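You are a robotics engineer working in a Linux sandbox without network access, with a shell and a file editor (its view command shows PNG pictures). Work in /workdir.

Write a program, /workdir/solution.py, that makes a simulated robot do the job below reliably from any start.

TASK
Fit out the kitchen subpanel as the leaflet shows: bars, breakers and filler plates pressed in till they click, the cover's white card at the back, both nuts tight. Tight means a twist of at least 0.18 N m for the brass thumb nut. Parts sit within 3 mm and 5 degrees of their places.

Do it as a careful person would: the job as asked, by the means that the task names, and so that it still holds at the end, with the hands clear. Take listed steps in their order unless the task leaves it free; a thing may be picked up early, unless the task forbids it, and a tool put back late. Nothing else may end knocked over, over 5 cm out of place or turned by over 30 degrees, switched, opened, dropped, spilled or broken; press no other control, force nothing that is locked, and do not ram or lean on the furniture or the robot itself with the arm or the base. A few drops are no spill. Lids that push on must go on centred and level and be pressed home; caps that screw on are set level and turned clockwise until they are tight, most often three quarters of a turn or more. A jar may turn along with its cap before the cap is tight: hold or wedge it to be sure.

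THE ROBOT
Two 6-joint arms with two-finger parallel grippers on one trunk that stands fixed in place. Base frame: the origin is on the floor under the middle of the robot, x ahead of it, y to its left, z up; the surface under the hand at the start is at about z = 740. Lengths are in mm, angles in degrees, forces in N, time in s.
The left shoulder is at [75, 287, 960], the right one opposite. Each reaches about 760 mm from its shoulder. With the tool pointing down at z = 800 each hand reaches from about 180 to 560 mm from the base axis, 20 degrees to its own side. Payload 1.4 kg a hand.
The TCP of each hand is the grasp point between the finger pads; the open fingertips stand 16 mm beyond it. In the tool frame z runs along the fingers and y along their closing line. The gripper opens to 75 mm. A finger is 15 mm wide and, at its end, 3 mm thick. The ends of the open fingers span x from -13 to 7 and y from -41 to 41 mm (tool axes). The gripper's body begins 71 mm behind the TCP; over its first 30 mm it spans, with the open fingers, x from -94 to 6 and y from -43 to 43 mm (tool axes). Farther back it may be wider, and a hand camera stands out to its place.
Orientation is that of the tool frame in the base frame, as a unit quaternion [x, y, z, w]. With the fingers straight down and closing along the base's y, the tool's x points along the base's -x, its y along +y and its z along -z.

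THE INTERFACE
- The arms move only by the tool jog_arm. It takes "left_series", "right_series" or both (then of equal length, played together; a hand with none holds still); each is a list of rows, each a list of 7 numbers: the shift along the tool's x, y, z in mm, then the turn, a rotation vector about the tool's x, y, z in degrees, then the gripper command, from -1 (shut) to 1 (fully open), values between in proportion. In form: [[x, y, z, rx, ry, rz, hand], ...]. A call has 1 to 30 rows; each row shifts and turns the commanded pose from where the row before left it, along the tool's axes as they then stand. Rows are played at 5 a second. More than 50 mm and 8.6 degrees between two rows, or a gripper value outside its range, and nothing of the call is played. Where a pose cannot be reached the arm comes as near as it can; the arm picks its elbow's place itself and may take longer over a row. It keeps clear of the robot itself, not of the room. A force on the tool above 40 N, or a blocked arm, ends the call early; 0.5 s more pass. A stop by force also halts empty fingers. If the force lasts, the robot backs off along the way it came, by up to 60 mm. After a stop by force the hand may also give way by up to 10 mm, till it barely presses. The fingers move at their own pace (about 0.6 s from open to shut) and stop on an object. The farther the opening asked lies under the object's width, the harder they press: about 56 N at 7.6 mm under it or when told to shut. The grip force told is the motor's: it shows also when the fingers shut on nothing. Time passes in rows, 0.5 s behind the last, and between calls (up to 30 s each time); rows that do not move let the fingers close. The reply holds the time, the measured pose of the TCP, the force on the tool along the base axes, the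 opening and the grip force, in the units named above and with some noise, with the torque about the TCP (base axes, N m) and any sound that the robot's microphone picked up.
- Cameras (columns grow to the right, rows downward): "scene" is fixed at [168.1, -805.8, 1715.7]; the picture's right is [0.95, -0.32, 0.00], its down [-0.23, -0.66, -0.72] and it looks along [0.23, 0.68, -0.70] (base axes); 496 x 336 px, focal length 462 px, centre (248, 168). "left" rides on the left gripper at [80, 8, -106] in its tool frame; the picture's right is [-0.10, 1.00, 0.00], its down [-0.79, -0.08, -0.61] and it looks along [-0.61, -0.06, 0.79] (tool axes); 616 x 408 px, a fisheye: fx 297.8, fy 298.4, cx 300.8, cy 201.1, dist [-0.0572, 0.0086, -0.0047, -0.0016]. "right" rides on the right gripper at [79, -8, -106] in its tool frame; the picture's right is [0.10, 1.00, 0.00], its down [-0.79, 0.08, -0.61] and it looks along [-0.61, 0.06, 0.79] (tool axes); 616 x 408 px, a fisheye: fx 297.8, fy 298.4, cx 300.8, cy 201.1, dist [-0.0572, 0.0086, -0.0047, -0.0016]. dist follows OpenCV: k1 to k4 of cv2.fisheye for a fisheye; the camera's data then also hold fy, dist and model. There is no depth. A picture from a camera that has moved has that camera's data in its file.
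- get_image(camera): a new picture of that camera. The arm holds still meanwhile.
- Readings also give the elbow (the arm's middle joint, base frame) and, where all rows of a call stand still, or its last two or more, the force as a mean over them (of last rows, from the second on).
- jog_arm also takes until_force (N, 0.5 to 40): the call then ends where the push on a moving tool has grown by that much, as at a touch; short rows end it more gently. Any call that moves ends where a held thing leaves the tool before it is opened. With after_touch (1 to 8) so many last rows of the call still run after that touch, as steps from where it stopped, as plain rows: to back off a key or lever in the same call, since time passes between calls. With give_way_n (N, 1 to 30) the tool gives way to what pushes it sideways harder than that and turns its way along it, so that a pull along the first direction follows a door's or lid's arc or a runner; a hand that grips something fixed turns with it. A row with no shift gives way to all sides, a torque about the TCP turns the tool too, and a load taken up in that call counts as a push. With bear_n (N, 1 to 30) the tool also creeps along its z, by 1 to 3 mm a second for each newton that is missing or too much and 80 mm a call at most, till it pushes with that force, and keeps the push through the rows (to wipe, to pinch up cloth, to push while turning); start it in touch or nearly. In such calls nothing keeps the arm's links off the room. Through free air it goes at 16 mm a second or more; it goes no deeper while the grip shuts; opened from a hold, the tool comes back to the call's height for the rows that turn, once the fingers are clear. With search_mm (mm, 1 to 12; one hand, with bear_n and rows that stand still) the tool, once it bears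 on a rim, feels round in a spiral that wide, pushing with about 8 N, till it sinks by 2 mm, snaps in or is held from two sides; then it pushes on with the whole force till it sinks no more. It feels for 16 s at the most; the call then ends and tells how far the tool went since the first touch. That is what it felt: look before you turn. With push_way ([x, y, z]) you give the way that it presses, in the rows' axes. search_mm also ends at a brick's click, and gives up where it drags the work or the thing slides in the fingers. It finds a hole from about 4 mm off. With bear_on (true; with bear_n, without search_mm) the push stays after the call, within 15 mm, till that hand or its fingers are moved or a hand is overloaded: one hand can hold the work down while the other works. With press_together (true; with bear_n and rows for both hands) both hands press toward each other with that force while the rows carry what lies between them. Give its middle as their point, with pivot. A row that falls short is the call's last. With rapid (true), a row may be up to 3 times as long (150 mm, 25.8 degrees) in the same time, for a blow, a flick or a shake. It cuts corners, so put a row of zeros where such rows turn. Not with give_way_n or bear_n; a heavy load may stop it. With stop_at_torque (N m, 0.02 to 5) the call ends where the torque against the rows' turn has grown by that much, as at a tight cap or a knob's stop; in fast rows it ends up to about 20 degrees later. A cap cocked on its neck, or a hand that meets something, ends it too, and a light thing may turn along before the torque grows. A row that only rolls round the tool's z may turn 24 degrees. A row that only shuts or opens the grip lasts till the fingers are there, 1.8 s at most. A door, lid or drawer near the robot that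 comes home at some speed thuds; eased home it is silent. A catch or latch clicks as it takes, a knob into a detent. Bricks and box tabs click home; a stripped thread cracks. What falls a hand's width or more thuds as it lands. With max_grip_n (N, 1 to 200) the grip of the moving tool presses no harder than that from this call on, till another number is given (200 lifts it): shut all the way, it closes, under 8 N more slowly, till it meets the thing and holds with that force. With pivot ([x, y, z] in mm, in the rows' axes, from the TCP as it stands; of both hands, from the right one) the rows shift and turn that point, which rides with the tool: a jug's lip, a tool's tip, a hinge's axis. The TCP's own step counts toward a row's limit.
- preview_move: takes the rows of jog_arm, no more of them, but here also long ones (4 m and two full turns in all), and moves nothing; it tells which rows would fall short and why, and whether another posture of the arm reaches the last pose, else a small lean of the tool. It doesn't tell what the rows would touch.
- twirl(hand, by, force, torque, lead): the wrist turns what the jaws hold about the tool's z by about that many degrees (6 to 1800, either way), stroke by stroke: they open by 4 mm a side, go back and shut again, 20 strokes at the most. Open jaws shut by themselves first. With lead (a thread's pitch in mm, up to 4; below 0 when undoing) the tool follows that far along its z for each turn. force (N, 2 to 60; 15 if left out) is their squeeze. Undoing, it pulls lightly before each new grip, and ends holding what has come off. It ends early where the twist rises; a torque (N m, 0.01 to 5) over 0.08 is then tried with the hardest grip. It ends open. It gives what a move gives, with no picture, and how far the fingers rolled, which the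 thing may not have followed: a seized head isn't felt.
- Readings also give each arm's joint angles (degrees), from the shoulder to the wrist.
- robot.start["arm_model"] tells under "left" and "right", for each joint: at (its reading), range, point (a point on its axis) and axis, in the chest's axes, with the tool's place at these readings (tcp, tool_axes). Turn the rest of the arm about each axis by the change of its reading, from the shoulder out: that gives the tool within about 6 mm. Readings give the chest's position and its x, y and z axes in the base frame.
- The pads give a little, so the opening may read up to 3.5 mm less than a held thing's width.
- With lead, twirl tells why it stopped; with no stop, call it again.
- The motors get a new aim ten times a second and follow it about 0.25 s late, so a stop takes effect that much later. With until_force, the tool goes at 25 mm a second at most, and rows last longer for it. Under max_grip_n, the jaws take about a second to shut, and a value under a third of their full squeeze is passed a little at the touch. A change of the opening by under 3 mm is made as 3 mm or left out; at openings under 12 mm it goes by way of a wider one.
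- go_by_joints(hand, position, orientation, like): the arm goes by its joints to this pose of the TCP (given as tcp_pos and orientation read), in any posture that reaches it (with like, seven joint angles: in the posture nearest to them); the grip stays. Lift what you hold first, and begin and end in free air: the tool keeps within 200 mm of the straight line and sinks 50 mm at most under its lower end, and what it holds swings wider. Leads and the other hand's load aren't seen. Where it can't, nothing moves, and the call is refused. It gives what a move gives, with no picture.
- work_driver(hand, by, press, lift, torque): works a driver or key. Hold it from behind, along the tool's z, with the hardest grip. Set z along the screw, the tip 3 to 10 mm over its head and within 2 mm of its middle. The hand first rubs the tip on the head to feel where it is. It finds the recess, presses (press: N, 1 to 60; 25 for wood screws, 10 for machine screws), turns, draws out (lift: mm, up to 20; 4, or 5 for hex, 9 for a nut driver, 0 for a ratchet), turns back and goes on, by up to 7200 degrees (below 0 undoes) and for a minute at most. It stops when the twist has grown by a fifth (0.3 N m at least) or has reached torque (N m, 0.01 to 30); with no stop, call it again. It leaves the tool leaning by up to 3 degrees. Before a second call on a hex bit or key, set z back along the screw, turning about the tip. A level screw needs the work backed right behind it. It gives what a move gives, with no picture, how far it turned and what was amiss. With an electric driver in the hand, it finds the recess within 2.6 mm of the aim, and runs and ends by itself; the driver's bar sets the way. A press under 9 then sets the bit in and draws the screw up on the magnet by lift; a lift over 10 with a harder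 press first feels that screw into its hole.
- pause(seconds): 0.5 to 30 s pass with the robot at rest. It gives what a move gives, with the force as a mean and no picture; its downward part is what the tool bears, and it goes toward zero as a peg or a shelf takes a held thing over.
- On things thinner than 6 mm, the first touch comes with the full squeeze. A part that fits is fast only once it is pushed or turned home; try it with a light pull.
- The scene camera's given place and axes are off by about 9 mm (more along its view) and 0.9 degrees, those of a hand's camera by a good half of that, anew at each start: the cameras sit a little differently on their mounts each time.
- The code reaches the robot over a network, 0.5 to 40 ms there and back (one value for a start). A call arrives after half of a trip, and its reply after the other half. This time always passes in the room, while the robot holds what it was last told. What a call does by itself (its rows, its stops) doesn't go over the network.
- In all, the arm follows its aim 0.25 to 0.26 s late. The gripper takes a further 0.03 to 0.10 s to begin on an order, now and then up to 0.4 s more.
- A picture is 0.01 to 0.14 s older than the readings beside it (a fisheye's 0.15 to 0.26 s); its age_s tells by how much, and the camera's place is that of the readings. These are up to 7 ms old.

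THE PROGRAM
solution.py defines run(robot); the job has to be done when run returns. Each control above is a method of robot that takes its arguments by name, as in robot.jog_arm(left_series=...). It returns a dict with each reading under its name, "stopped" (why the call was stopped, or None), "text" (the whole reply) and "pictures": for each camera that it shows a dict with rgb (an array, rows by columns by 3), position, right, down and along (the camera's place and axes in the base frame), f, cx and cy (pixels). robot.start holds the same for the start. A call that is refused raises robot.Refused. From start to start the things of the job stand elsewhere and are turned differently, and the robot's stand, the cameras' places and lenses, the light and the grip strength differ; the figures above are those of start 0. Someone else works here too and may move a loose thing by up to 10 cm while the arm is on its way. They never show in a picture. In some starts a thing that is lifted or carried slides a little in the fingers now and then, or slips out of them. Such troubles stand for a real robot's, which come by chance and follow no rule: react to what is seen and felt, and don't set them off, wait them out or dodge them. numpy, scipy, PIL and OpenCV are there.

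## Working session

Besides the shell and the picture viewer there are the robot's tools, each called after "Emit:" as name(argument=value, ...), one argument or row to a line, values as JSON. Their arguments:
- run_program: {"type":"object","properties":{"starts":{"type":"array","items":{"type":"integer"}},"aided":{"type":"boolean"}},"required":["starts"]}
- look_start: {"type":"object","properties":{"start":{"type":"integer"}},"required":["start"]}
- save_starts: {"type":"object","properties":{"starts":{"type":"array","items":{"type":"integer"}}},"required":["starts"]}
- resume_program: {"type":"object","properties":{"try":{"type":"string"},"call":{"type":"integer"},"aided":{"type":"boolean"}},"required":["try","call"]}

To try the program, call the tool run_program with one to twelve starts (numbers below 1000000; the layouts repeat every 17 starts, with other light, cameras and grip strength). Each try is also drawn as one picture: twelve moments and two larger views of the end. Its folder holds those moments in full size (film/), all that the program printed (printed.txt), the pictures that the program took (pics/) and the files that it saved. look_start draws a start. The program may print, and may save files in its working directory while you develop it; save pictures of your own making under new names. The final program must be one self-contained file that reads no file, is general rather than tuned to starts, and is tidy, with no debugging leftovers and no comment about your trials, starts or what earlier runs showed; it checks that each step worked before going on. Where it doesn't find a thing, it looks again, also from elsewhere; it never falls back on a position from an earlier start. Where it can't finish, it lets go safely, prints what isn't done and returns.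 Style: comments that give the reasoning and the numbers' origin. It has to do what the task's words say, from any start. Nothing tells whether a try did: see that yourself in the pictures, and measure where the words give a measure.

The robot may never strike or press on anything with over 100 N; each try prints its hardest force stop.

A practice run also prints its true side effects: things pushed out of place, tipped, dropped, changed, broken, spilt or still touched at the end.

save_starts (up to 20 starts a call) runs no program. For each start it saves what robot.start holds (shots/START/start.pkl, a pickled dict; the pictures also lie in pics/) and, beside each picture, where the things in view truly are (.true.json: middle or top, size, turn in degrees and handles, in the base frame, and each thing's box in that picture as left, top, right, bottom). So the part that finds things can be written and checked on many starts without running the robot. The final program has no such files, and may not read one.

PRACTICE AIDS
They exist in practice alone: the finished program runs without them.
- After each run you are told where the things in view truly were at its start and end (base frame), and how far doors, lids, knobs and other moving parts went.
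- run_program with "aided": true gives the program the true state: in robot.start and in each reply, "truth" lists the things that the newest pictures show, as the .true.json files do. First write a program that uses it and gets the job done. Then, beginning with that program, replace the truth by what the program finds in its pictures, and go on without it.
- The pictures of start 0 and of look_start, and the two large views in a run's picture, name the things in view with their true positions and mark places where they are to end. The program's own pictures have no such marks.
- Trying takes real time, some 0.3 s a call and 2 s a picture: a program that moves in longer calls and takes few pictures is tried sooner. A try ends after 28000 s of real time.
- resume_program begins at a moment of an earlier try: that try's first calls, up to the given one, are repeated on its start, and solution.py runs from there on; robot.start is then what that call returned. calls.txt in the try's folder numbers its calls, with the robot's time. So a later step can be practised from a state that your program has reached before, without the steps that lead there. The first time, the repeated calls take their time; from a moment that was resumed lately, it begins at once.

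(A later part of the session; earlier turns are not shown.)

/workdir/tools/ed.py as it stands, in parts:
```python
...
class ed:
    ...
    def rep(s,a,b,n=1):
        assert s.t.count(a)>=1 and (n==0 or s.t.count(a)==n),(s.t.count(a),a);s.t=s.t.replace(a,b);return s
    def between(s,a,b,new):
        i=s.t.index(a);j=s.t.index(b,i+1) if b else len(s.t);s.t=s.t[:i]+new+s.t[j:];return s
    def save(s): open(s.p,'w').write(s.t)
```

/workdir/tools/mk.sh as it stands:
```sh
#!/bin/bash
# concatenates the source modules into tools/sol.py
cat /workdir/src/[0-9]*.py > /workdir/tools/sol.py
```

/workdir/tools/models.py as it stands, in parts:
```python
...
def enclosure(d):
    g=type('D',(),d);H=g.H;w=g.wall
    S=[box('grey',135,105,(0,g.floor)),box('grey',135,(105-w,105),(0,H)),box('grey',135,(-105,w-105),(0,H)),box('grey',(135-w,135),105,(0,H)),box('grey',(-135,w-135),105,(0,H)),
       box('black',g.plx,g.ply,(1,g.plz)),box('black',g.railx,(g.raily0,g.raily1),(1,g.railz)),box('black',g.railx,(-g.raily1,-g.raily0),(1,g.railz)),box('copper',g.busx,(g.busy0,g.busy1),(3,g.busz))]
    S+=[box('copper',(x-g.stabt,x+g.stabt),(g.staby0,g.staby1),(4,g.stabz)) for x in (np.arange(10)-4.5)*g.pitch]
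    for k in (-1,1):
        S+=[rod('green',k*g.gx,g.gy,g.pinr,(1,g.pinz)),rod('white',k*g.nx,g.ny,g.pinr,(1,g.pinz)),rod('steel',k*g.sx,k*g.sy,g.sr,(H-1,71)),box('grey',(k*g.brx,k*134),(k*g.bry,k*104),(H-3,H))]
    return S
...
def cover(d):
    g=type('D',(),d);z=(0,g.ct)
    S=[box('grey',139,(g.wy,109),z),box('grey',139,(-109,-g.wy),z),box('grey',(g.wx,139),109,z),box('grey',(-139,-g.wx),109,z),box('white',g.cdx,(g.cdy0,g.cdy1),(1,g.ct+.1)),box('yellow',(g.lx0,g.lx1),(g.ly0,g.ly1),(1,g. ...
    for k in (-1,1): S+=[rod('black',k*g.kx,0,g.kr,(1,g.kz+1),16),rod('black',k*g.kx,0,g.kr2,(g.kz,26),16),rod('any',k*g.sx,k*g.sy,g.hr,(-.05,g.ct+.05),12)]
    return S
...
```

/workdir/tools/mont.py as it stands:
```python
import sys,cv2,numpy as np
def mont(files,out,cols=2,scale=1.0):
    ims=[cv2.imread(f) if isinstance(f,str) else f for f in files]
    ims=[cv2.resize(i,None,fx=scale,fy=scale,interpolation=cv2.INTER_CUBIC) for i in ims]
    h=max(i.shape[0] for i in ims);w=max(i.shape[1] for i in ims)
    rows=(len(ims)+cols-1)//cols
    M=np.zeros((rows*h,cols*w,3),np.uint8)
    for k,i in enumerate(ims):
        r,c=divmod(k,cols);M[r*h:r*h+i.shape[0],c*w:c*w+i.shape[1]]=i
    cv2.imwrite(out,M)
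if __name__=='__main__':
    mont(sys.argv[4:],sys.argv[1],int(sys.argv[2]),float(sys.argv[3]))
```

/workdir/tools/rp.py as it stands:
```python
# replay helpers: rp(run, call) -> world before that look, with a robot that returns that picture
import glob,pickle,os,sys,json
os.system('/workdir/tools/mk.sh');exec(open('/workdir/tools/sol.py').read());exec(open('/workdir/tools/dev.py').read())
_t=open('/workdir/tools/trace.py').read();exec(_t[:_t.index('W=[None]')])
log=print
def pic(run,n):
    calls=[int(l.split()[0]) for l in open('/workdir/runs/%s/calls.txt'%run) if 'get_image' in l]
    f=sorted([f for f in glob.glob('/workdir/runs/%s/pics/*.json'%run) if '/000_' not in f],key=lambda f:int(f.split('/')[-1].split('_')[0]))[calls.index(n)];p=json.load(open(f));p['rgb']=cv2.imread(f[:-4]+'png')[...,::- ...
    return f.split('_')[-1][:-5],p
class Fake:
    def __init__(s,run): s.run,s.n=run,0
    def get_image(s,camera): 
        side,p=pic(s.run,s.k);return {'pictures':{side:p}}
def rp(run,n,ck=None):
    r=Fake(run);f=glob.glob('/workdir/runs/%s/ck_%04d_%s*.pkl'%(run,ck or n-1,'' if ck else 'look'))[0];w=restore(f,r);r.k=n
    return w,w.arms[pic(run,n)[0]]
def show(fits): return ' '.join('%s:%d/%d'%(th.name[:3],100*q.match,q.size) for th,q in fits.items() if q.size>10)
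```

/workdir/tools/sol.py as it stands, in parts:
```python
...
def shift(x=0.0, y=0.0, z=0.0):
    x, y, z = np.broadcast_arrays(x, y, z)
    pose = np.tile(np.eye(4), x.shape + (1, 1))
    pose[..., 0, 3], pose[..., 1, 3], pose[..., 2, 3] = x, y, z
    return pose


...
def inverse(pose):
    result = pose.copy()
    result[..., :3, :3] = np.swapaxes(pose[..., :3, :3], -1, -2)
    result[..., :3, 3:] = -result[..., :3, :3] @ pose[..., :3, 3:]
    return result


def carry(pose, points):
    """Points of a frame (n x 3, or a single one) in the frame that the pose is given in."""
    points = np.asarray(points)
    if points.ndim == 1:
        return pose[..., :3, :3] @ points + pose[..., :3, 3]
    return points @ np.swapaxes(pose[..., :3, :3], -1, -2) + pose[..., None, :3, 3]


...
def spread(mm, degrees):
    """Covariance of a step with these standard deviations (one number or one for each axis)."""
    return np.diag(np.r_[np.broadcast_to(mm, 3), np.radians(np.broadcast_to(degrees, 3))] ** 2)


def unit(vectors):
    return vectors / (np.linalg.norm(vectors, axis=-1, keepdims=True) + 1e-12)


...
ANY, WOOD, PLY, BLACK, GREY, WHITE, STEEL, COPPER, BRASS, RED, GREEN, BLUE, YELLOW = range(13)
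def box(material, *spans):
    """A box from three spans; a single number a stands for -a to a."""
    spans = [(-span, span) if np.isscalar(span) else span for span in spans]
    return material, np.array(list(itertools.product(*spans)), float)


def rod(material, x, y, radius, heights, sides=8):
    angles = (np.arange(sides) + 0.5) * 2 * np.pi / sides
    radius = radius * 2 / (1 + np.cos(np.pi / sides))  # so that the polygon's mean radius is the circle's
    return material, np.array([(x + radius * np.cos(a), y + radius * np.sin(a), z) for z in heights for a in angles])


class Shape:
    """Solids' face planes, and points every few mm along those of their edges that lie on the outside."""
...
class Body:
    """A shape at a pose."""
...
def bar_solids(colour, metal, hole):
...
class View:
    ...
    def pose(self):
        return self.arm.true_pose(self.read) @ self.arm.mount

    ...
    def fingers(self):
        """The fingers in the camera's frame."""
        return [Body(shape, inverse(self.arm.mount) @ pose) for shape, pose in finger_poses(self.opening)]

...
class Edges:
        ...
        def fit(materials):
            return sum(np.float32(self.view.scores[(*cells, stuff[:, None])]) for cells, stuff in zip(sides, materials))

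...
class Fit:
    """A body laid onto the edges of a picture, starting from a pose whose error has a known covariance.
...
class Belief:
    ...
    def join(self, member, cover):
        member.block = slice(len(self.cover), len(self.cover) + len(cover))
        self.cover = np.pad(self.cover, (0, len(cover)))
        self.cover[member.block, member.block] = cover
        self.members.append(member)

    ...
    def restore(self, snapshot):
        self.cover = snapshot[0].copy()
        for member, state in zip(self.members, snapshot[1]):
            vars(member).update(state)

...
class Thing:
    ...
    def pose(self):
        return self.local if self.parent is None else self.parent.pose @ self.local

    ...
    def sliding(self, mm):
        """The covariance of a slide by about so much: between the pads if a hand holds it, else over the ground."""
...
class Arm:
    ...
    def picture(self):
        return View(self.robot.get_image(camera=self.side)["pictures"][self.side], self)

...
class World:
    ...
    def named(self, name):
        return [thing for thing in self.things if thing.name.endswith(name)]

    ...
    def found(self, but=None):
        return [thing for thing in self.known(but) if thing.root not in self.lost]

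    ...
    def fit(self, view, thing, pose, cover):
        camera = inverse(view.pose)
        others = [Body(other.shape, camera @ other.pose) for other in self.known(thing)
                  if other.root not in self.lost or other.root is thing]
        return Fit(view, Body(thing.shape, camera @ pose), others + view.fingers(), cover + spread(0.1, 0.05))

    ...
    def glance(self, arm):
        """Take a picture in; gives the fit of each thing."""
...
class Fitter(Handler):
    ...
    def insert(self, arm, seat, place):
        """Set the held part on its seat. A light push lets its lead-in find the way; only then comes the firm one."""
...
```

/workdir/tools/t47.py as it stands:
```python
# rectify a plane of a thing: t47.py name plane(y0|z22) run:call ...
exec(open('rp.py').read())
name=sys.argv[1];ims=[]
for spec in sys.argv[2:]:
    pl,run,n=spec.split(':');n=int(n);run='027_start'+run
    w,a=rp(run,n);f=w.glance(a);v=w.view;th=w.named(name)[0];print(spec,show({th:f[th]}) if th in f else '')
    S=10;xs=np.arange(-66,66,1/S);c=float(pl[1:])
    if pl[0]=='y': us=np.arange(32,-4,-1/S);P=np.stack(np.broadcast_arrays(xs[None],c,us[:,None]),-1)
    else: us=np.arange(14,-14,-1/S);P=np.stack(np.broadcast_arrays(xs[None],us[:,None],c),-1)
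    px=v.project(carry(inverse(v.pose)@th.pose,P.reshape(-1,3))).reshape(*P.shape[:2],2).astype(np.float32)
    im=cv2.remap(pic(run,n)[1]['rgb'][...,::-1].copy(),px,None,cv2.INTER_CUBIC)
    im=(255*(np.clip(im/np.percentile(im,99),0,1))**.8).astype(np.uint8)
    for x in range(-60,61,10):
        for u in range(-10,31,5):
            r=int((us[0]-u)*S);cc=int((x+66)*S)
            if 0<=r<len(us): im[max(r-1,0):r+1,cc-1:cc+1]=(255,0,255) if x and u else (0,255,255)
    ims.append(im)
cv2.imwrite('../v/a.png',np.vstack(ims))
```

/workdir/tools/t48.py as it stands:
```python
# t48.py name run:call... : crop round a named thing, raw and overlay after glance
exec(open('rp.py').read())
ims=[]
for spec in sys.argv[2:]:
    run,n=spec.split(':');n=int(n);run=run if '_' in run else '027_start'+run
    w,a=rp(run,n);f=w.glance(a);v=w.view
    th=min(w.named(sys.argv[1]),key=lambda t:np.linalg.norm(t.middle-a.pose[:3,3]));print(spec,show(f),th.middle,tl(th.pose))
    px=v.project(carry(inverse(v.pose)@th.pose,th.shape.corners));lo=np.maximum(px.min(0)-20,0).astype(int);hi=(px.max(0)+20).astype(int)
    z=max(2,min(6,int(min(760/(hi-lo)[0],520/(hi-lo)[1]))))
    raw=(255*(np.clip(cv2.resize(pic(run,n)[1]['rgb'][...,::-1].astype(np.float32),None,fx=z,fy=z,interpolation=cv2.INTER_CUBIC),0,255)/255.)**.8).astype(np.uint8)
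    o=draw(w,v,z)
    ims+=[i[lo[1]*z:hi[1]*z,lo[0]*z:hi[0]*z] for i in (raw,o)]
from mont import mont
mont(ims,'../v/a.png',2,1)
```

View /workdir/v/a.png

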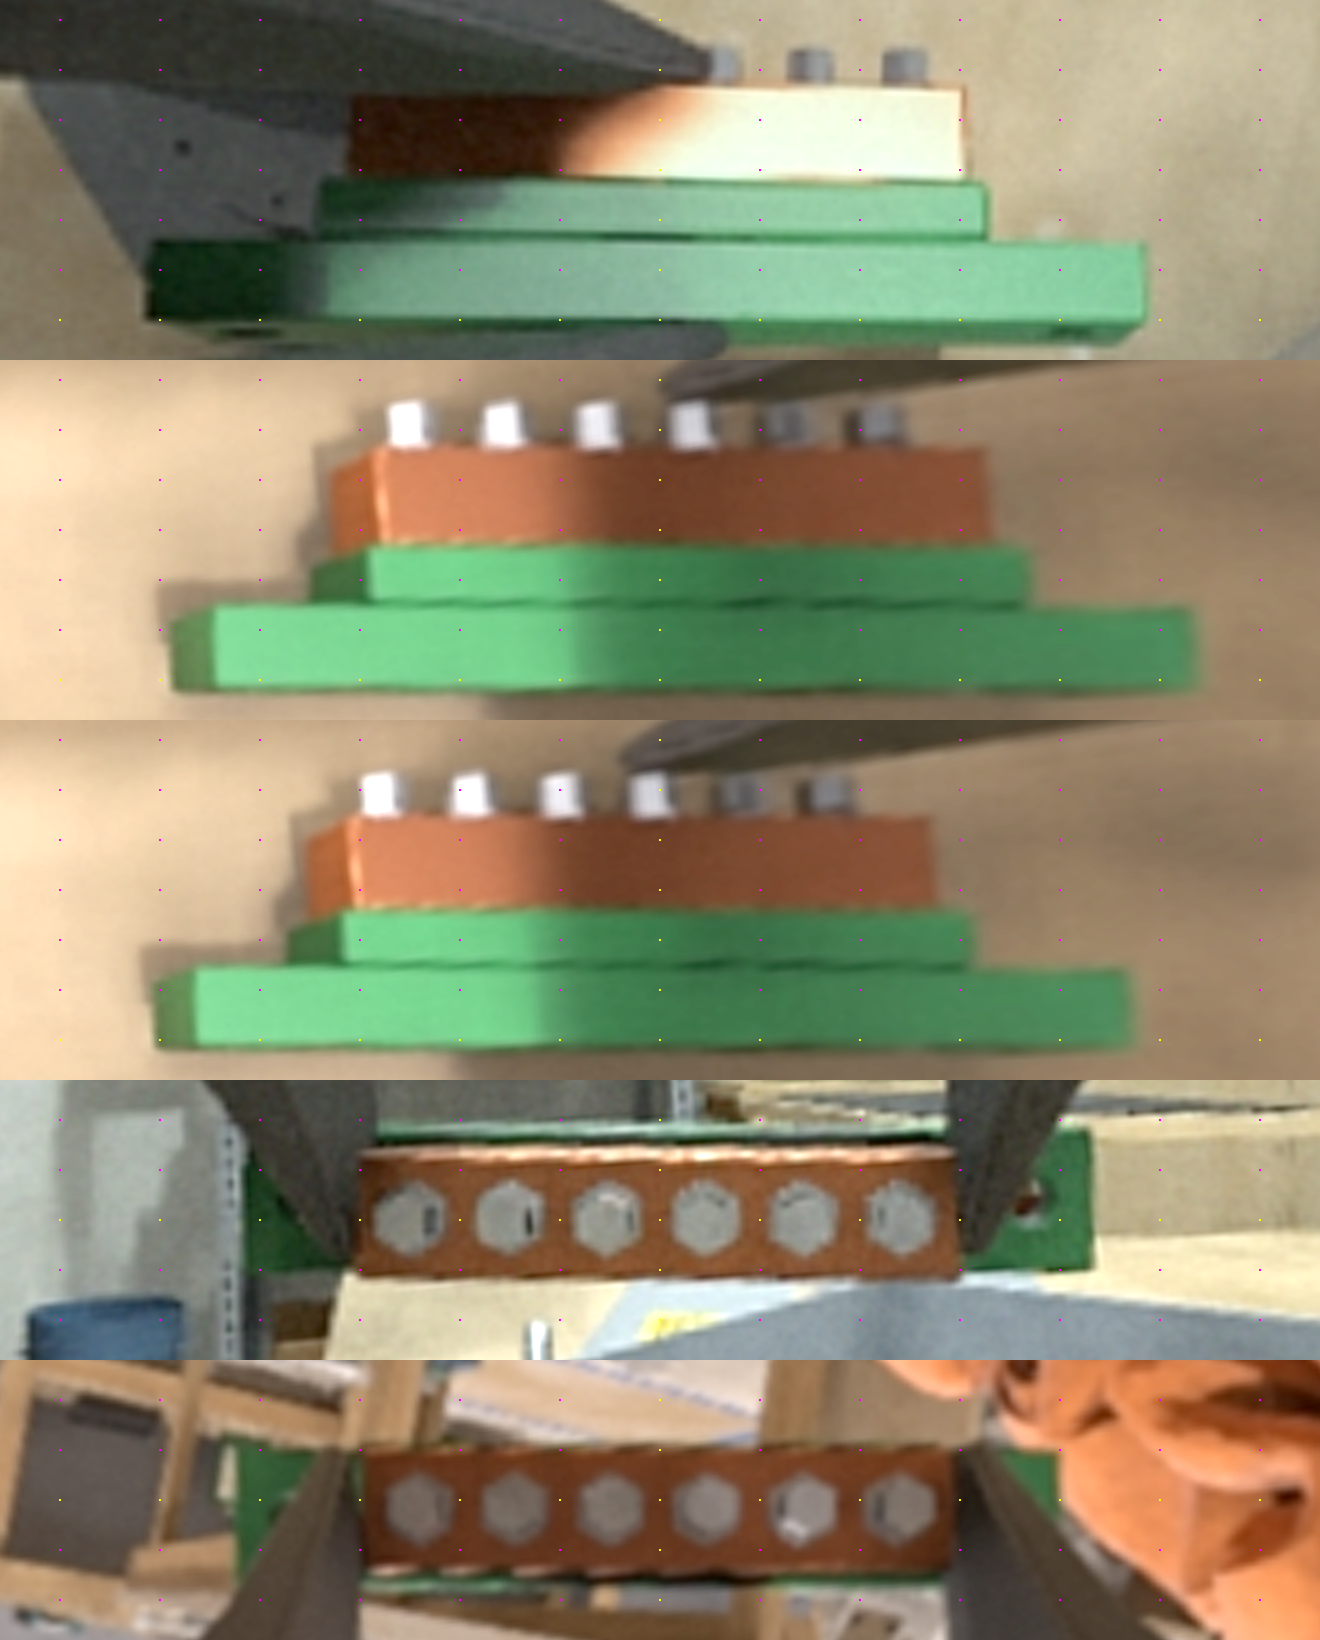

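```bash
cd /workdir; grep -h -E "took True w[0-9.]+/(12.2|15.8|22.0|60.0|92.0)" runs/02[57]_start*/log.txt | sort -t/ -k2 | cut -c1-80; cd tools;  python3 t47.py "neutral bar" z22:0:50 z22:7:209 z22:0:200 y0:1:254 y0:4:168
```

```text
  took True w11.5/12.2 [ 0.3 -0.1 -1.3  0.1 -1.4  0.1]
  took True w11.5/12.2 [ 0.6  0.4  0.7 -0.4  1.3  0.3]
  took True w14.7/12.2 [ 1.6 -0.  -0.8 -0.  -0.1 -0.4]
  took True w14.7/12.2 [-1.4  0.  -0.5  0.5  0.1  0.1]
  took True w14.7/12.2 [-2.6  0.1  0.8  0.4  0.6 -0. ]
  took True w15.2/15.8 [ 0.3  0.  -0.8  0.  -1.1 -0.1]
  took True w15.1/15.8 [ 0.3  0.3 -0.8 -0.   0.3  0.2]
  took True w15.5/15.8 [ 0.6  0.2 -1.3 -0.2 -0.6 -0.6]
  took True w15.3/15.8 [ 0.7  0.2 -0.7  0.3  0.4 -0.1]
  took True w15.2/15.8 [ 0.7  0.5 -2.2  0.3 -1.5 -0.2]
  took True w15.1/15.8 [ 0.8 -0.1 -0.4  0.3  0.5 -0.2]
  took True w15.2/15.8 [ 1.4  0.   0.3  0.   0.9 -0.1]
  took True w15.1/15.8 [ 2.  -0.  -0.3 -0.1  0.3 -0.1]
  took True w15.2/15.8 [ 2.6  0.2  0.   0.4 -1.  -0.8]
  took True w15.1/15.8 [-0.2 -0.  -0.9 -0.2 -1.   0. ]
  took True w15.1/15.8 [-0.3  0.   0.2  0.1 -0.5 -0. ]
  took True w15.3/15.8 [-0.3  0.  -2.8 -0.7  0.3  0.2]
  took True w15.5/15.8 [-0.4 -0.1  0.   0.2  0.9 -0.6]
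  took True w15.2/15.8 [-0.4 -0.1 -1.  -0.  -1.  -0.2]
  took True w15.3/15.8 [-0.4 -0.1 -1.3  0.1 -1.8  0.2]
  took True w15.2/15.8 [-0.4 -0.3 -1.9 -0.1 -1.   0.4]
  took True w15.3/15.8 [-0.5  0.3 -1.7  0.3 -0.4 -0. ]
  took True w15.1/15.8 [-0.7 -0.1 -1.   0.1 -1.1  0.1]
  took True w15.2/15.8 [-0.7 -0.1 -1.1  0.5 -1.4  0. ]
  took True w15.2/15.8 [-1.  -0.  -0.7  0.  -1.1  0.3]
  took True w15.4/15.8 [-1.3 -0.3 -0.6 -0.   1.4 -0.2]
  took True w12.8/22.0 [   6.8   -3.9    5.6   -1.4 -158.    15.4]
  took True w23.0/22.0 [ 0.2  0.7  1.7  0.2 -0.4  1.2]
  took True w23.0/22.0 [ 0.6  0.2  8.8  1.5 -0.8  0.8]
  took True w23.0/22.0 [ 0.8  0.  -0.3 -1.1  0.4 -0.4]
  took True w23.2/22.0 [ 0.9  0.1 -0.2 -0.4  0.1 -0.3]
  took True w23.2/22.0 [ 0.9 -0.  -0.9 -0.3  0.3 -0.2]
  took True w23.0/22.0 [ 1.4 -0.1 -0.2  0.2  1.4  0.2]
  took True w23.0/22.0 [ 1.5 -0.1 -1.1 -0.   1.1  0. ]
  took True w23.5/22.0 [ 2.8  0.4 -1.3  0.4  7.3 -0.5]
  took True w12.6/22.0 [ 2.8  2.6 -2.3  1.   2.8  0.4]
  took True w23.2/22.0 [ 3.1  0.4 -5.7  0.5  3.8 -0.7]
  took True w23.0/22.0 [ 3.1 -0.4 -0.8 -0.1  1.3  0.2]
  took True w23.3/22.0 [ 3.2 -0.5 -4.5  0.4  2.2 -0.7]
  took True w23.4/22.0 [ 3.6  0.1 -7.7  0.1 -0.9  0.2]
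  took True w23.0/22.0 [-0.5  0.3  0.  -0.4  0.2 -0.8]
  took True w22.4/22.0 [-2.7  0.4  5.   3.4 -4.7 -2. ]
  took True w23.0/22.0 [-3.1  0.5 -2.3 -0.8  1.4 -1.2]
  took True w62.5/60.0 [ 0.1 -0.1  0.4  0.1 -1.   0.1]
  took True w62.6/60.0 [ 1.9 -0.  -0.7  0.   0.   0.2]
  took True w62.6/60.0 [-0.3  0.   0.3 -0.  -0.5  0.7]
  took True w58.8/60.0 [-0.5 -0.2  2.4  0.2 -2.6  0.3]
  took True w62.5/60.0 [-1.3  0.2 -0.9 -0.2 -0.   0.4]
  took True w62.6/60.0 [-1.3  0.2 -1.2 -0.1  0.9 -0.1]
  took True w59.2/60.0 [-1.5  0.2 -0.6 -0.  -0.8 -0.3]
z22:0:50 neu:58/103
z22:7:209 neu:69/80
z22:0:200 neu:48/98
y0:1:254 neu:53/74
y0:4:168 neu:58/98
```

View /workdir/v/a.png

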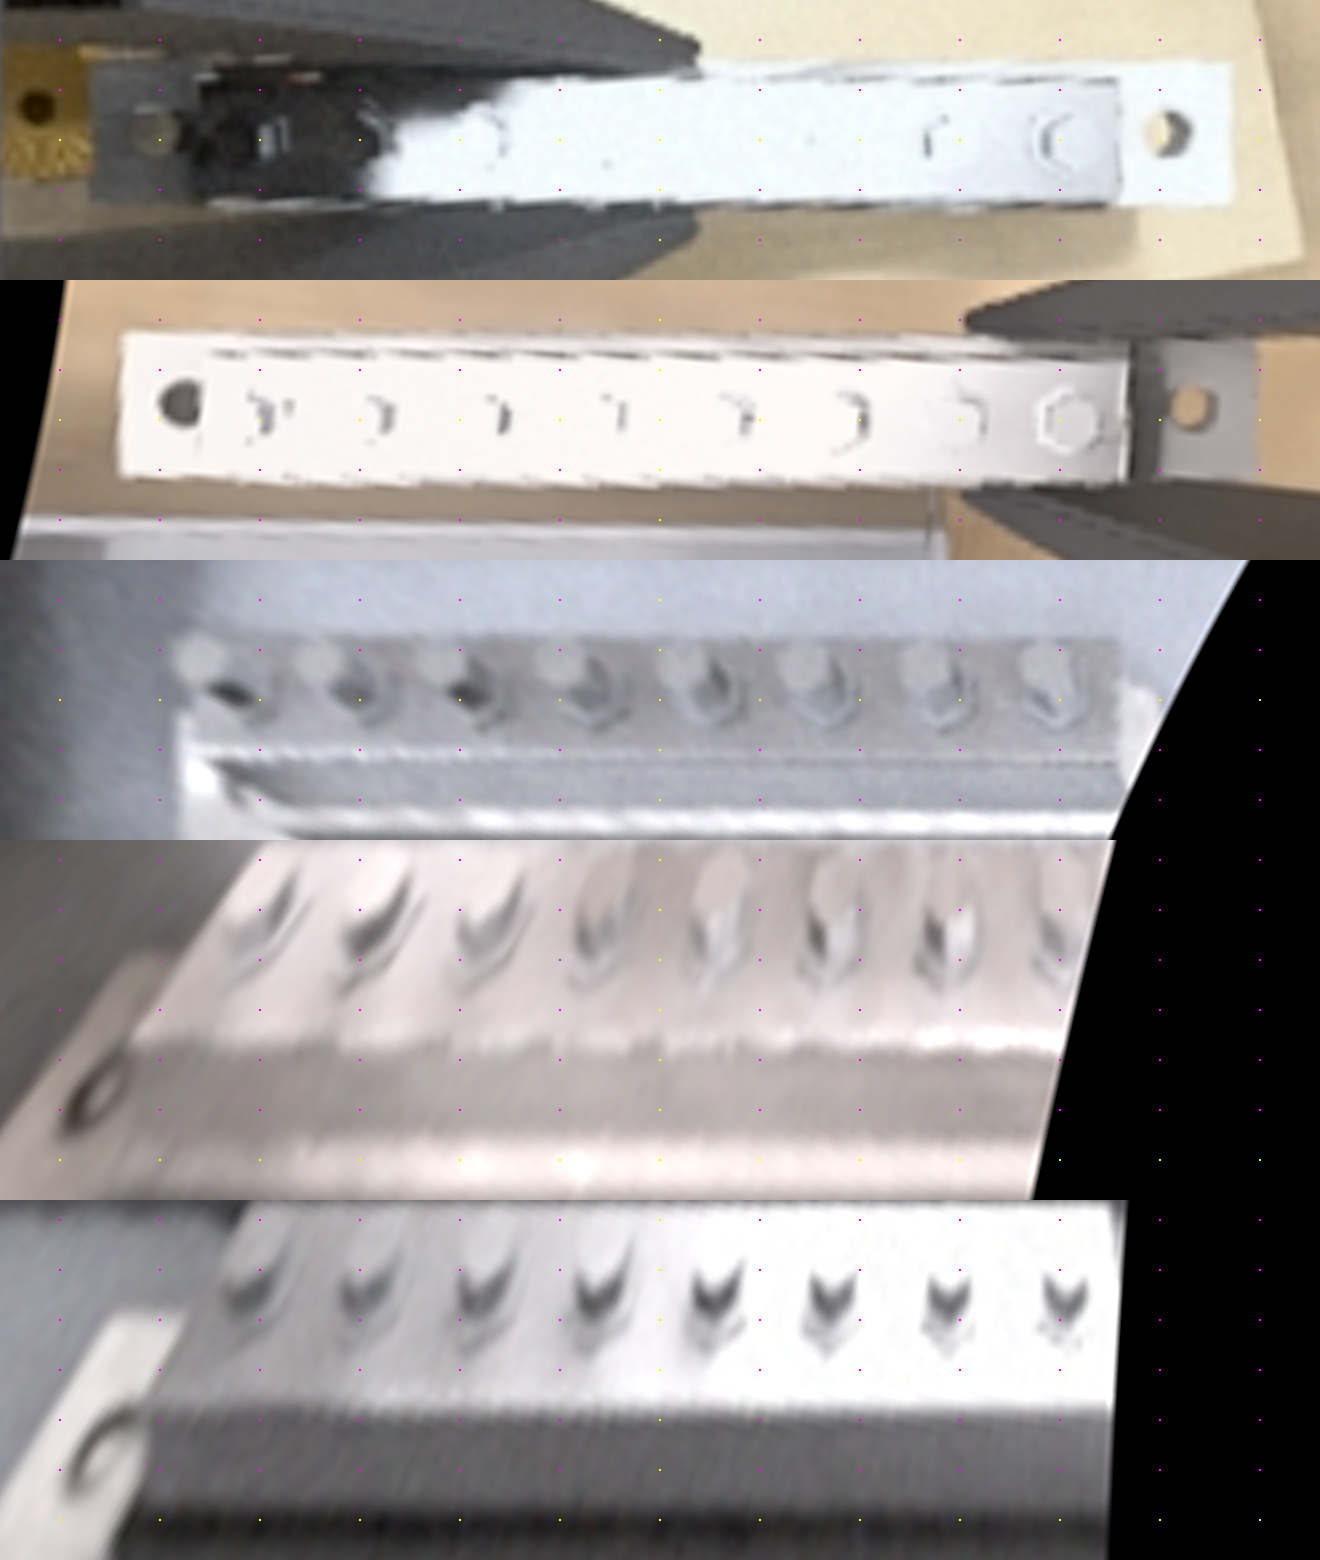

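```bash
cd /workdir; cp -r src src_bak2; python3 - <<'E'
import sys;sys.path.insert(0,'/workdir/tools');from ed import ed
ed('30').between('def bar_solids','def filler_solids','''def bar_solids(colour, metal, hole, screws):
    pitch = 1.93 * (hole - 9) / screws
    return [
        box(colour, hole + 7, 8, (0, 7.4)),
        box(colour, hole - 8.3, 7.9, (1, 13)),
        box(metal, hole - 10, 6.1, (12, 22.3)),
        *[rod(ANY, k * hole, 0, 2.25, (-0.05, 7.45)) for k in (-1, 1)],
        *[rod(STEEL, (k - (screws - 1) / 2) * pitch, 0, 2.3, (22, 27), 6) for k in range(screws)],
    ]


''').save()
ed('70').rep('bar_solids(WHITE, STEEL, 56)','bar_solids(WHITE, STEEL, 56, 8)').rep('bar_solids(GREEN, COPPER, 40)','bar_solids(GREEN, COPPER, 40, 6)').save()
E
cat tools/ed.py; cd tools; python3 t48.py "neutral bar" 2:78 2:179 2:251 0:200
```

```text
# tiny edit helper: ed(file).rep(old,new).between(start,end,new).save()
class ed:
    def __init__(s,n):
        import glob;s.p=glob.glob('/workdir/src/%s*.py'%n)[0] if n[0].isdigit() else '/workdir/tools/'+n;s.t=open(s.p).read()
    def rep(s,a,b,n=1):
        assert s.t.count(a)>=1 and (n==0 or s.t.count(a)==n),(s.t.count(a),a);s.t=s.t.replace(a,b);return s
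    def between(s,a,b,new):
        i=s.t.index(a);j=s.t.index(b,i+1) if b else len(s.t);s.t=s.t[:i]+new+s.t[j:];return s
    def save(s): open(s.p,'w').write(s.t)
2:78 car:73/25 enc:64/215 lea:98/186 neu:34/124 cov:80/35 [421.2 155.  770. ] 178.14219487040864
2:179 enc:75/219 car:60/49 lea:99/135 neu:49/122 cov:93/100 nut:82/19 [421.5 155.2 765.6] 179.8070670727928
2:251 lea:99/22 enc:82/220 car:79/102 neu:52/148 gro:72/50 nut:80/47 [420.1 155.1 768.6] 178.758009166056
0:200 enc:78/172 lea:93/199 cov:75/136 neu:44/126 red:71/146 gro:71/141 bla:52/82 [513.1 157.1 757.9] 179.35806308465163
```

View /workdir/v/a.png

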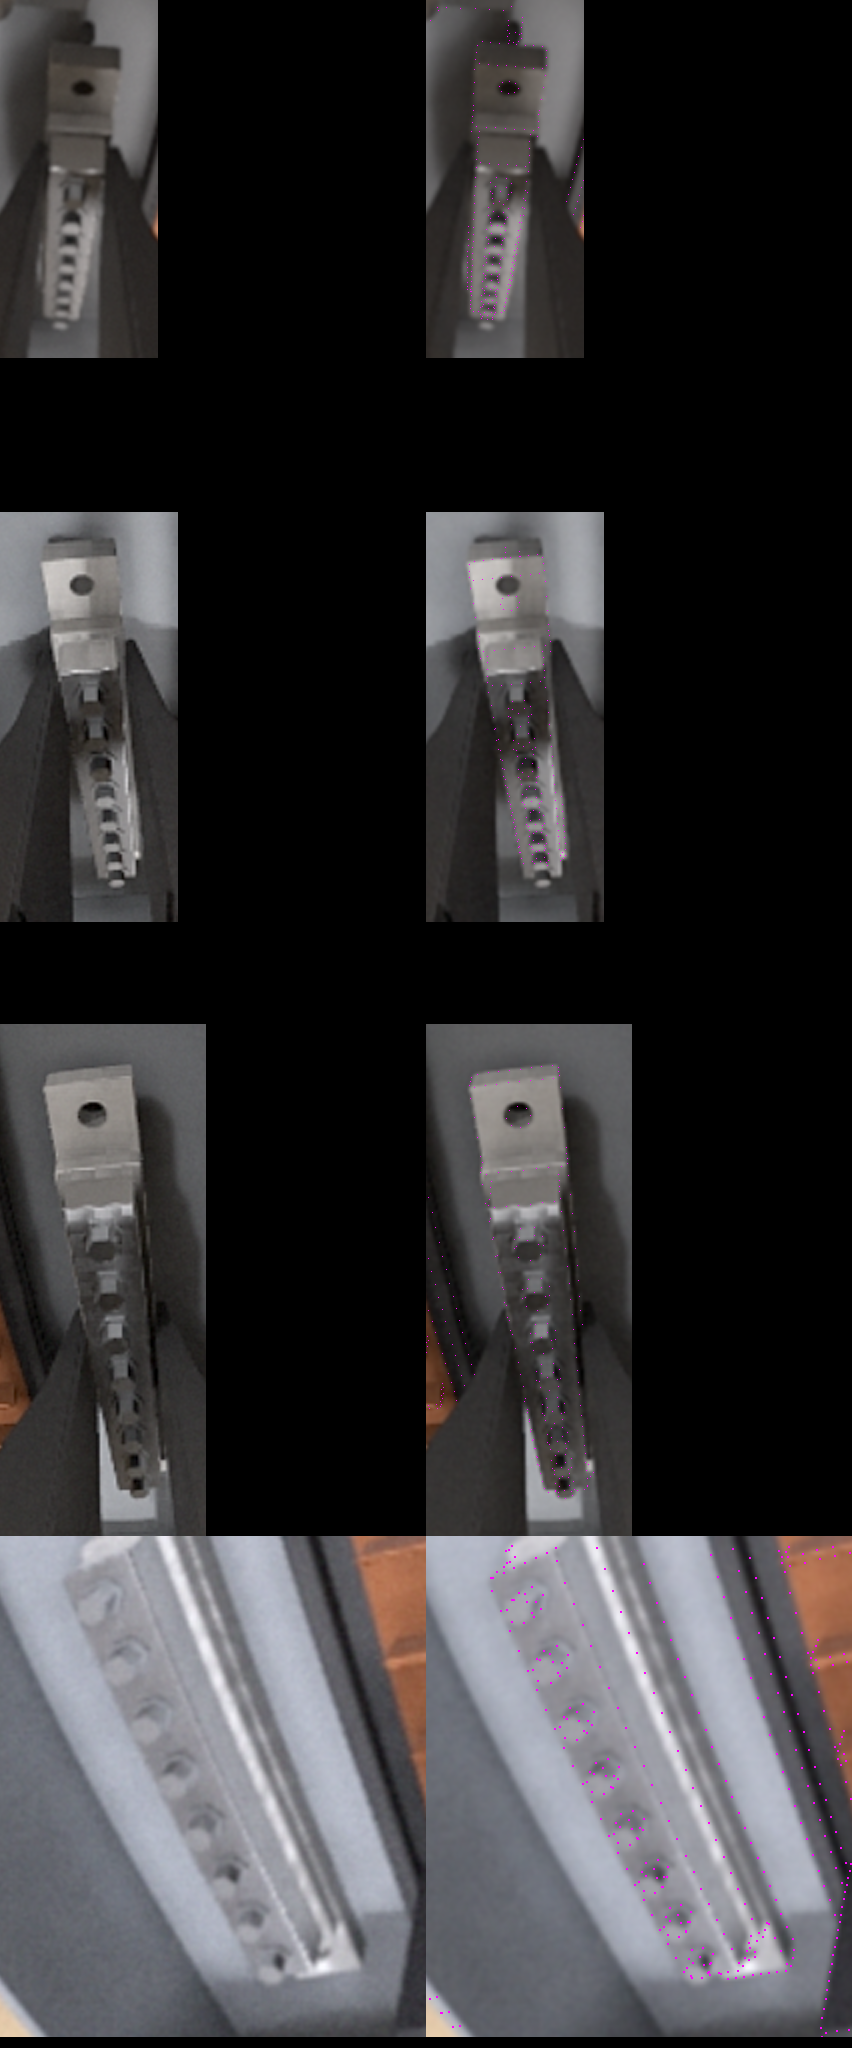

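```bash
cd /workdir/tools; cat > t49.py <<'E'
# parametric fit of bar models
exec(open('rp.py').read())
name=sys.argv[1];hole,n,col,met={'neutral bar':(56,8,WHITE,STEEL),'ground bar':(40,6,GREEN,COPPER)}[name]
data=[];rng=np.random.default_rng(0)
for run in ['027_start%d'%s for s in (0,1,2,3,4,6,7,8)]:
    c=[]
    for f in sorted(glob.glob('/workdir/runs/%s/ck_*_look.pkl'%run))[:150]:
        k=int(f.split('ck_')[1].split('_')[0]);w=restore(f,None);th=w.named(name)[0]
        if th.local is None or th in w.lost or w.cover.parent is not None or w.enclosure.parent is not None: continue
        for a in w.active:
            cam=a.pose@a.mount;p=carry(inverse(cam),th.middle);d=np.linalg.norm(p)
            if p[2]/d>0.72 and d<230: c.append((k+1,unit(carry(inverse(th.pose),cam[:3,3])),d))
    pick=[]
    for k,u,d in sorted(c,key=lambda x:x[2]):
        if all(u@v<0.97 for _,v in pick): pick.append((k,u))
    for k,u in pick[:8]:
        try: w,a=rp(run,k);f=w.glance(a)
        except Exception as e: continue
        th=w.named(name)[0];v=w.view
        if th in f and f[th].size>50 and f[th].match>0.45:
            cam=inverse(v.pose);data.append((v,cam@th.pose,[Body(o.shape,cam@o.pose) for o in w.found(th)]+v.fingers()))
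print(len(data))
P=dict(l0=hole+7,w0=8,h0=7.4,l1=hole-8.3,w1=7.9,h1=13,l2=hole-10,w2=6.1,h2=22.3,hr=2.25,sr=2.3,sh=27,pitch=1.93*(hole-9)/n)
def shape(P):
    p=type('p',(),P)
    return Shape([box(col,p.l0,p.w0,(0,p.h0)),box(col,p.l1,p.w1,(1,p.h1)),box(met,p.l2,p.w2,(12,p.h2)),*[rod(ANY,k*hole,0,p.hr,(-0.05,p.h0+.05)) for k in (-1,1)],
      *[rod(STEEL,(k-(n-1)/2)*p.pitch,0,p.sr,(21,p.sh),6) for k in range(n)]])
def score(P,wide=0.7):
    S=shape(P);F=[Fit(v,Body(S,pose),o,spread(wide,wide)) for v,pose,o in data]
    return sum(f.match*f.size for f in F)/sum(f.size for f in F)
best=score(P);print(best,flush=True)
for it in range(2):
    for keys,steps in ((('h0','h1','h2','sh'),None),('sh',[-1,1,2,3]),('h2',[-.7,.7,1.4,2]),('h1',[-.5,.5,1]),('h0',[-.4,.4,.8]),('l2',[-.5,.5]),('l1',[-.5,.5]),('w2',[-.25,.25]),('w1',[-.25,.09]),('sr',[-.3,.3]),('pitch',[-.15,.15]),('hr',[-.3,.3])):
        if steps is None: C=[{**P,**{k:P[k]*s for k in keys}} for s in (0.97,1.03,1.06,1.09)]
        else: C=[{**P,keys:P[keys]+s/(1+it)} for s in steps]
        sc=[score(c) for c in C];print(keys,np.round(np.array(sc)*100-best*100,1),flush=True)
        if max(sc)>best: best=max(sc);P=C[int(np.argmax(sc))]
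    print(best,{k:round(v,2) for k,v in P.items()},flush=True)
E
(python3 t49.py "neutral bar" > ../v/n.txt 2>&1 &  python3 t49.py "ground bar" > ../v/g.txt 2>&1; wait); cat ../v/n.txt ../v/g.txt
```

```text
33
0.5314224671341437
('h0', 'h1', 'h2', 'sh') [-1.9  1.4  1.8  1.3]
sh [-1.4 -1.6 -3.9 -6.5]
h2 [-0.6 -1.  -1.3 -3.2]
h1 [ 0.2 -0.5 -1. ]
h0 [ 0.1 -0.3 -1.3]
l2 [ 0.2 -1. ]
l1 [-0.2 -0. ]
w2 [-0.5 -0.5]
w1 [-0.4 -0.2]
sr [-1.2 -0.1]
pitch [-0.6 -0. ]
hr [-1.3  0.8]
0.5625050125486659 {'l0': 63, 'w0': 8, 'h0': 7.44, 'l1': 47.7, 'w1': 7.9, 'h1': 13.28, 'l2': 45.5, 'w2': 6.1, 'h2': 23.64, 'hr': 2.55, 'sr': 2.3, 'sh': 28.62, 'pitch': 11.34}
('h0', 'h1', 'h2', 'sh') [-0.6 -0.5 -1.5 -5.3]
sh [-0.6 -1.2 -1.6 -2.9]
h2 [-0.1 -0.3 -1.  -1.6]
h1 [-0.2 -0.1 -0.4]
h0 [-0.1 -0.1 -0.2]
l2 [-0.2 -0.1]
l1 [-0. -0.]
w2 [-0.1 -0. ]
w1 [ 0.1 -0.1]
sr [-0.6  0.1]
pitch [-0.2  0. ]
hr [-0.2  0. ]
0.5643906118994347 {'l0': 63, 'w0': 8, 'h0': 7.44, 'l1': 47.7, 'w1': 7.78, 'h1': 13.28, 'l2': 45.5, 'w2': 6.1, 'h2': 23.64, 'hr': 2.7, 'sr': 2.45, 'sh': 28.62, 'pitch': 11.41}
47
0.6395548200635616
('h0', 'h1', 'h2', 'sh') [-2.8  1.4  1.2  0.9]
sh [-1.5  0.2 -2.8 -4.4]
h2 [-4.2 -0.2 -2.4 -4.7]
h1 [-0.7 -0.6 -2.1]
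h0 [ 0.  -0.3 -1.7]
l2 [-0.7 -0.4]
l1 [-0.2  0.1]
w2 [-1.5 -0.1]
w1 [ 0.1 -0. ]
sr [-1.7  0.3]
pitch [ 1.1 -1. ]
hr [-0.8  0.7]
0.6781743995839509 {'l0': 47, 'w0': 8, 'h0': 7.22, 'l1': 32.2, 'w1': 7.65, 'h1': 13.39, 'l2': 30, 'w2': 6.1, 'h2': 22.97, 'hr': 2.55, 'sr': 2.6, 'sh': 28.81, 'pitch': 9.82}
('h0', 'h1', 'h2', 'sh') [-0.5 -2.4 -5.1 -7.1]
sh [ 0.2 -2.5 -4.2 -5. ]
h2 [-0.5  0.  -1.  -2.3]
h1 [-0.3 -0.1 -0.4]
h0 [-0.2  0.1  0.1]
l2 [-0.3 -0.2]
l1 [-0.  -0.2]
w2 [-0.5 -0.1]
w1 [ 0.1 -0. ]
sr [-0.2 -0.2]
pitch [ 0.2 -0.5]
hr [-0.1  0. ]
0.6845517658566345 {'l0': 47, 'w0': 8, 'h0': 7.62, 'l1': 32.2, 'w1': 7.53, 'h1': 13.39, 'l2': 30, 'w2': 6.1, 'h2': 23.32, 'hr': 2.7, 'sr': 2.6, 'sh': 28.31, 'pitch': 9.75}
```

```bash
cd /workdir; python3 - <<'E'
import sys;sys.path.insert(0,'/workdir/tools');from ed import ed
ed('30').between('def bar_solids','def filler_solids','''def bar_solids(colour, metal, hole, screws=0):
    return [
        box(colour, hole + 7, 8, (0, 7.6)),
        box(colour, hole - 8.1, 7.75, (1, 13.4)),
        box(metal, hole - 10.2, 6.1, (12, 23.5)),
        *[rod(ANY, k * hole, 0, 2.65, (-0.05, 7.65)) for k in (-1, 1)],
        *[rod(STEEL, (hole - 10.6) * (2 * k + 1 - screws) / screws, 0, 2.5, (23, 28.5), 6) for k in range(screws)],
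    ]


''').save()
E
cd tools; cat > t50.py <<'E'
# match profile of a held thing along its x
exec(open('rp.py').read())
for spec in sys.argv[1:]:
    run,n=spec.split(':');n=int(n);run='027_start'+run
    w,a=rp(run,n);v=a.picture();th=a.held;out=[]
    for dx in np.arange(-6,6.1,1):
        f=w.fit(v,th,th.pose@shift(dx),th.sliding(0.8));out.append('%d(%+.1f)'%(100*f.match,dx+f.step[0]))
    f=w.fit(v,th,th.pose,th.sliding(4))
    print(spec,' '.join(out),'| wide %d'%(100*f.match),f.step*[1,1,1,57,57,57])
E
python3 t50.py 2:69 2:72 2:78 2:169 2:171 2:175 2:179 2:187 2:241 2:251 0:50 0:100 4:42 4:70 7:209 7:234
```

```text
Traceback (most recent call last):
  File "/workdir/tools/t50.py", line 5, in <module>
    w,a=rp(run,n);v=a.picture();th=a.held;out=[]
        ~~^^^^^^^
  File "<string>", line 15, in rp
IndexError: list index out of range
```

```bash
cd /workdir/tools; python3 t50.py 2:70 2:72 2:78 2:169 2:171 2:175 2:179 2:187 2:241 2:251 0:50 0:100 4:42 4:70 7:209 7:234
```

```text
2:70 41(-5.5) 39(-5.1) 56(-1.6) 57(-1.3) 56(-1.0) 56(-0.7) 56(-0.4) 55(-0.0) 55(+0.3) 51(+1.0) 54(+0.9) 42(+5.2) 43(+6.6) | wide 57 [-0.8 -0.6  1.1 -0.6 -0.5 -0.4]
2:72 36(-6.1) 36(-5.6) 48(-2.6) 48(-2.2) 48(-1.9) 47(-1.6) 46(-1.2) 47(-0.8) 44(-0.3) 45(+0.1) 38(+3.3) 36(+5.5) 36(+6.1) | wide 48 [-2.9 -0.2  2.3  0.  -0.   0.1]
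2:78 29(-5.9) 29(-5.5) 39(-2.5) 40(-2.1) 40(-1.9) 39(-1.4) 39(-1.1) 39(-0.8) 38(-0.3) 39(+0.0) 33(+5.3) 33(+5.7) 33(+6.2) | wide 39 [-2.3 -0.2  0.3  0.1  1.4 -0.1]
2:169 58(-5.1) 58(-5.0) 58(-4.8) 58(-4.7) 47(-1.1) 46(-0.9) 45(-0.3) 46(-0.2) 45(+0.4) 45(+3.6) 45(+4.3) 45(+4.5) 44(+4.9) | wide 59 [-4.7  0.2  0.3 -0.2 -1.8  0. ]
2:171 62(-4.9) 62(-4.7) 62(-4.5) 63(-4.4) 63(-4.3) 53(-0.2) 53(+0.2) 51(+0.5) 51(+0.4) 46(+1.5) 50(+5.4) 49(+6.0) 49(+6.4) | wide 54 [ 0.1  0.2  1.2 -0.4 -1.7 -0.2]
2:175 57(-4.9) 57(-4.7) 57(-4.5) 57(-4.4) 57(-4.3) 48(-0.2) 50(+0.1) 48(+0.1) 48(+0.8) 44(+3.1) 46(+3.9) 45(+5.8) 45(+6.2) | wide 57 [-4.5  0.4  0.7  0.2 -1.4  0. ]
2:179 56(-5.0) 56(-4.9) 56(-4.7) 56(-4.6) 47(-0.8) 46(-0.9) 48(-0.2) 46(+0.0) 46(+0.2) 44(+3.0) 47(+4.3) 46(+5.0) 45(+5.8) | wide 56 [-4.6  0.4  0.2  0.  -1.4  0.1]
2:187 57(-5.2) 57(-5.1) 57(-4.9) 57(-4.8) 45(-1.2) 46(-0.6) 46(-0.3) 46(-0.1) 45(+0.2) 49(+3.8) 48(+4.9) 46(+5.0) 46(+5.9) | wide 46 [ 0.4  0.6  0.8  0.  -3.3  0.6]
2:241 42(-6.3) 45(-3.7) 45(-4.3) 45(-3.5) 62(+0.3) 62(+0.4) 63(+0.4) 63(+0.5) 63(+0.5) 63(+0.6) 54(+3.7) 54(+3.8) 53(+3.9) | wide 63 [ 0.4  0.4  0.4  0.  -0.3 -0.1]
2:251 33(-6.5) 39(-4.1) 38(-3.9) 41(-3.6) 56(-0.1) 59(+0.0) 59(+0.1) 60(+0.1) 59(+0.2) 59(+0.2) 43(+2.9) 35(+4.9) 34(+5.4) | wide 60 [ 0.  -0.8 -0.2  0.5  1.3  0.1]
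0:50 34(-5.8) 34(-5.0) 37(-4.3) 52(-0.9) 53(-0.4) 54(-0.3) 53(-0.2) 53(-0.2) 54(-0.1) 34(+3.8) 35(+3.9) 33(+4.8) 34(+5.2) | wide 53 [-0.2 -0.2 -0.5  0.1  1.  -0.1]
0:100 39(-5.8) 38(-5.4) 36(-4.2) 56(-0.2) 55(-0.2) 55(-0.1) 56(-0.1) 55(-0.0) 55(+0.0) 51(+1.3) 44(+5.1) 44(+5.2) 43(+5.3) | wide 55 [-0.2  0.3 -0.7  0.3  1.1 -0.1]
4:42 43(-6.3) 40(-4.5) 40(-3.9) 44(-3.7) 62(+0.5) 63(+0.5) 62(+0.5) 62(+0.5) 62(+0.5) 62(+0.6) 41(+5.7) 42(+5.8) 38(+5.8) | wide 62 [ 0.6 -0.5 -0.1  0.3  2.2 -0.6]
4:70 37(-6.3) 37(-6.2) 61(-1.0) 61(-1.0) 61(-1.0) 60(-0.9) 62(-0.9) 61(-0.9) 61(-0.9) 41(+3.9) 41(+4.3) 42(+5.6) 41(+5.9) | wide 61 [-0.9 -0.3 -0.1 -0.   0.3  0.2]
7:209 31(-4.9) 32(-4.8) 31(-4.8) 59(+0.1) 59(+0.1) 61(+0.2) 58(+0.3) 62(+0.3) 59(+0.3) 59(+0.3) 39(+5.1) 39(+4.9) 39(+5.1) | wide 58 [ 0.3 -0.4 -0.6 -0.4  0.1 -0.1]
7:234 33(-6.0) 34(-5.1) 33(-5.1) 45(-1.7) 59(-0.2) 59(-0.2) 59(-0.2) 60(-0.1) 59(-0.1) 59(-0.1) 35(+5.1) 37(+5.2) 35(+5.1) | wide 59 [-0.2 -0.2 -1.   0.1  1.   0. ]
```

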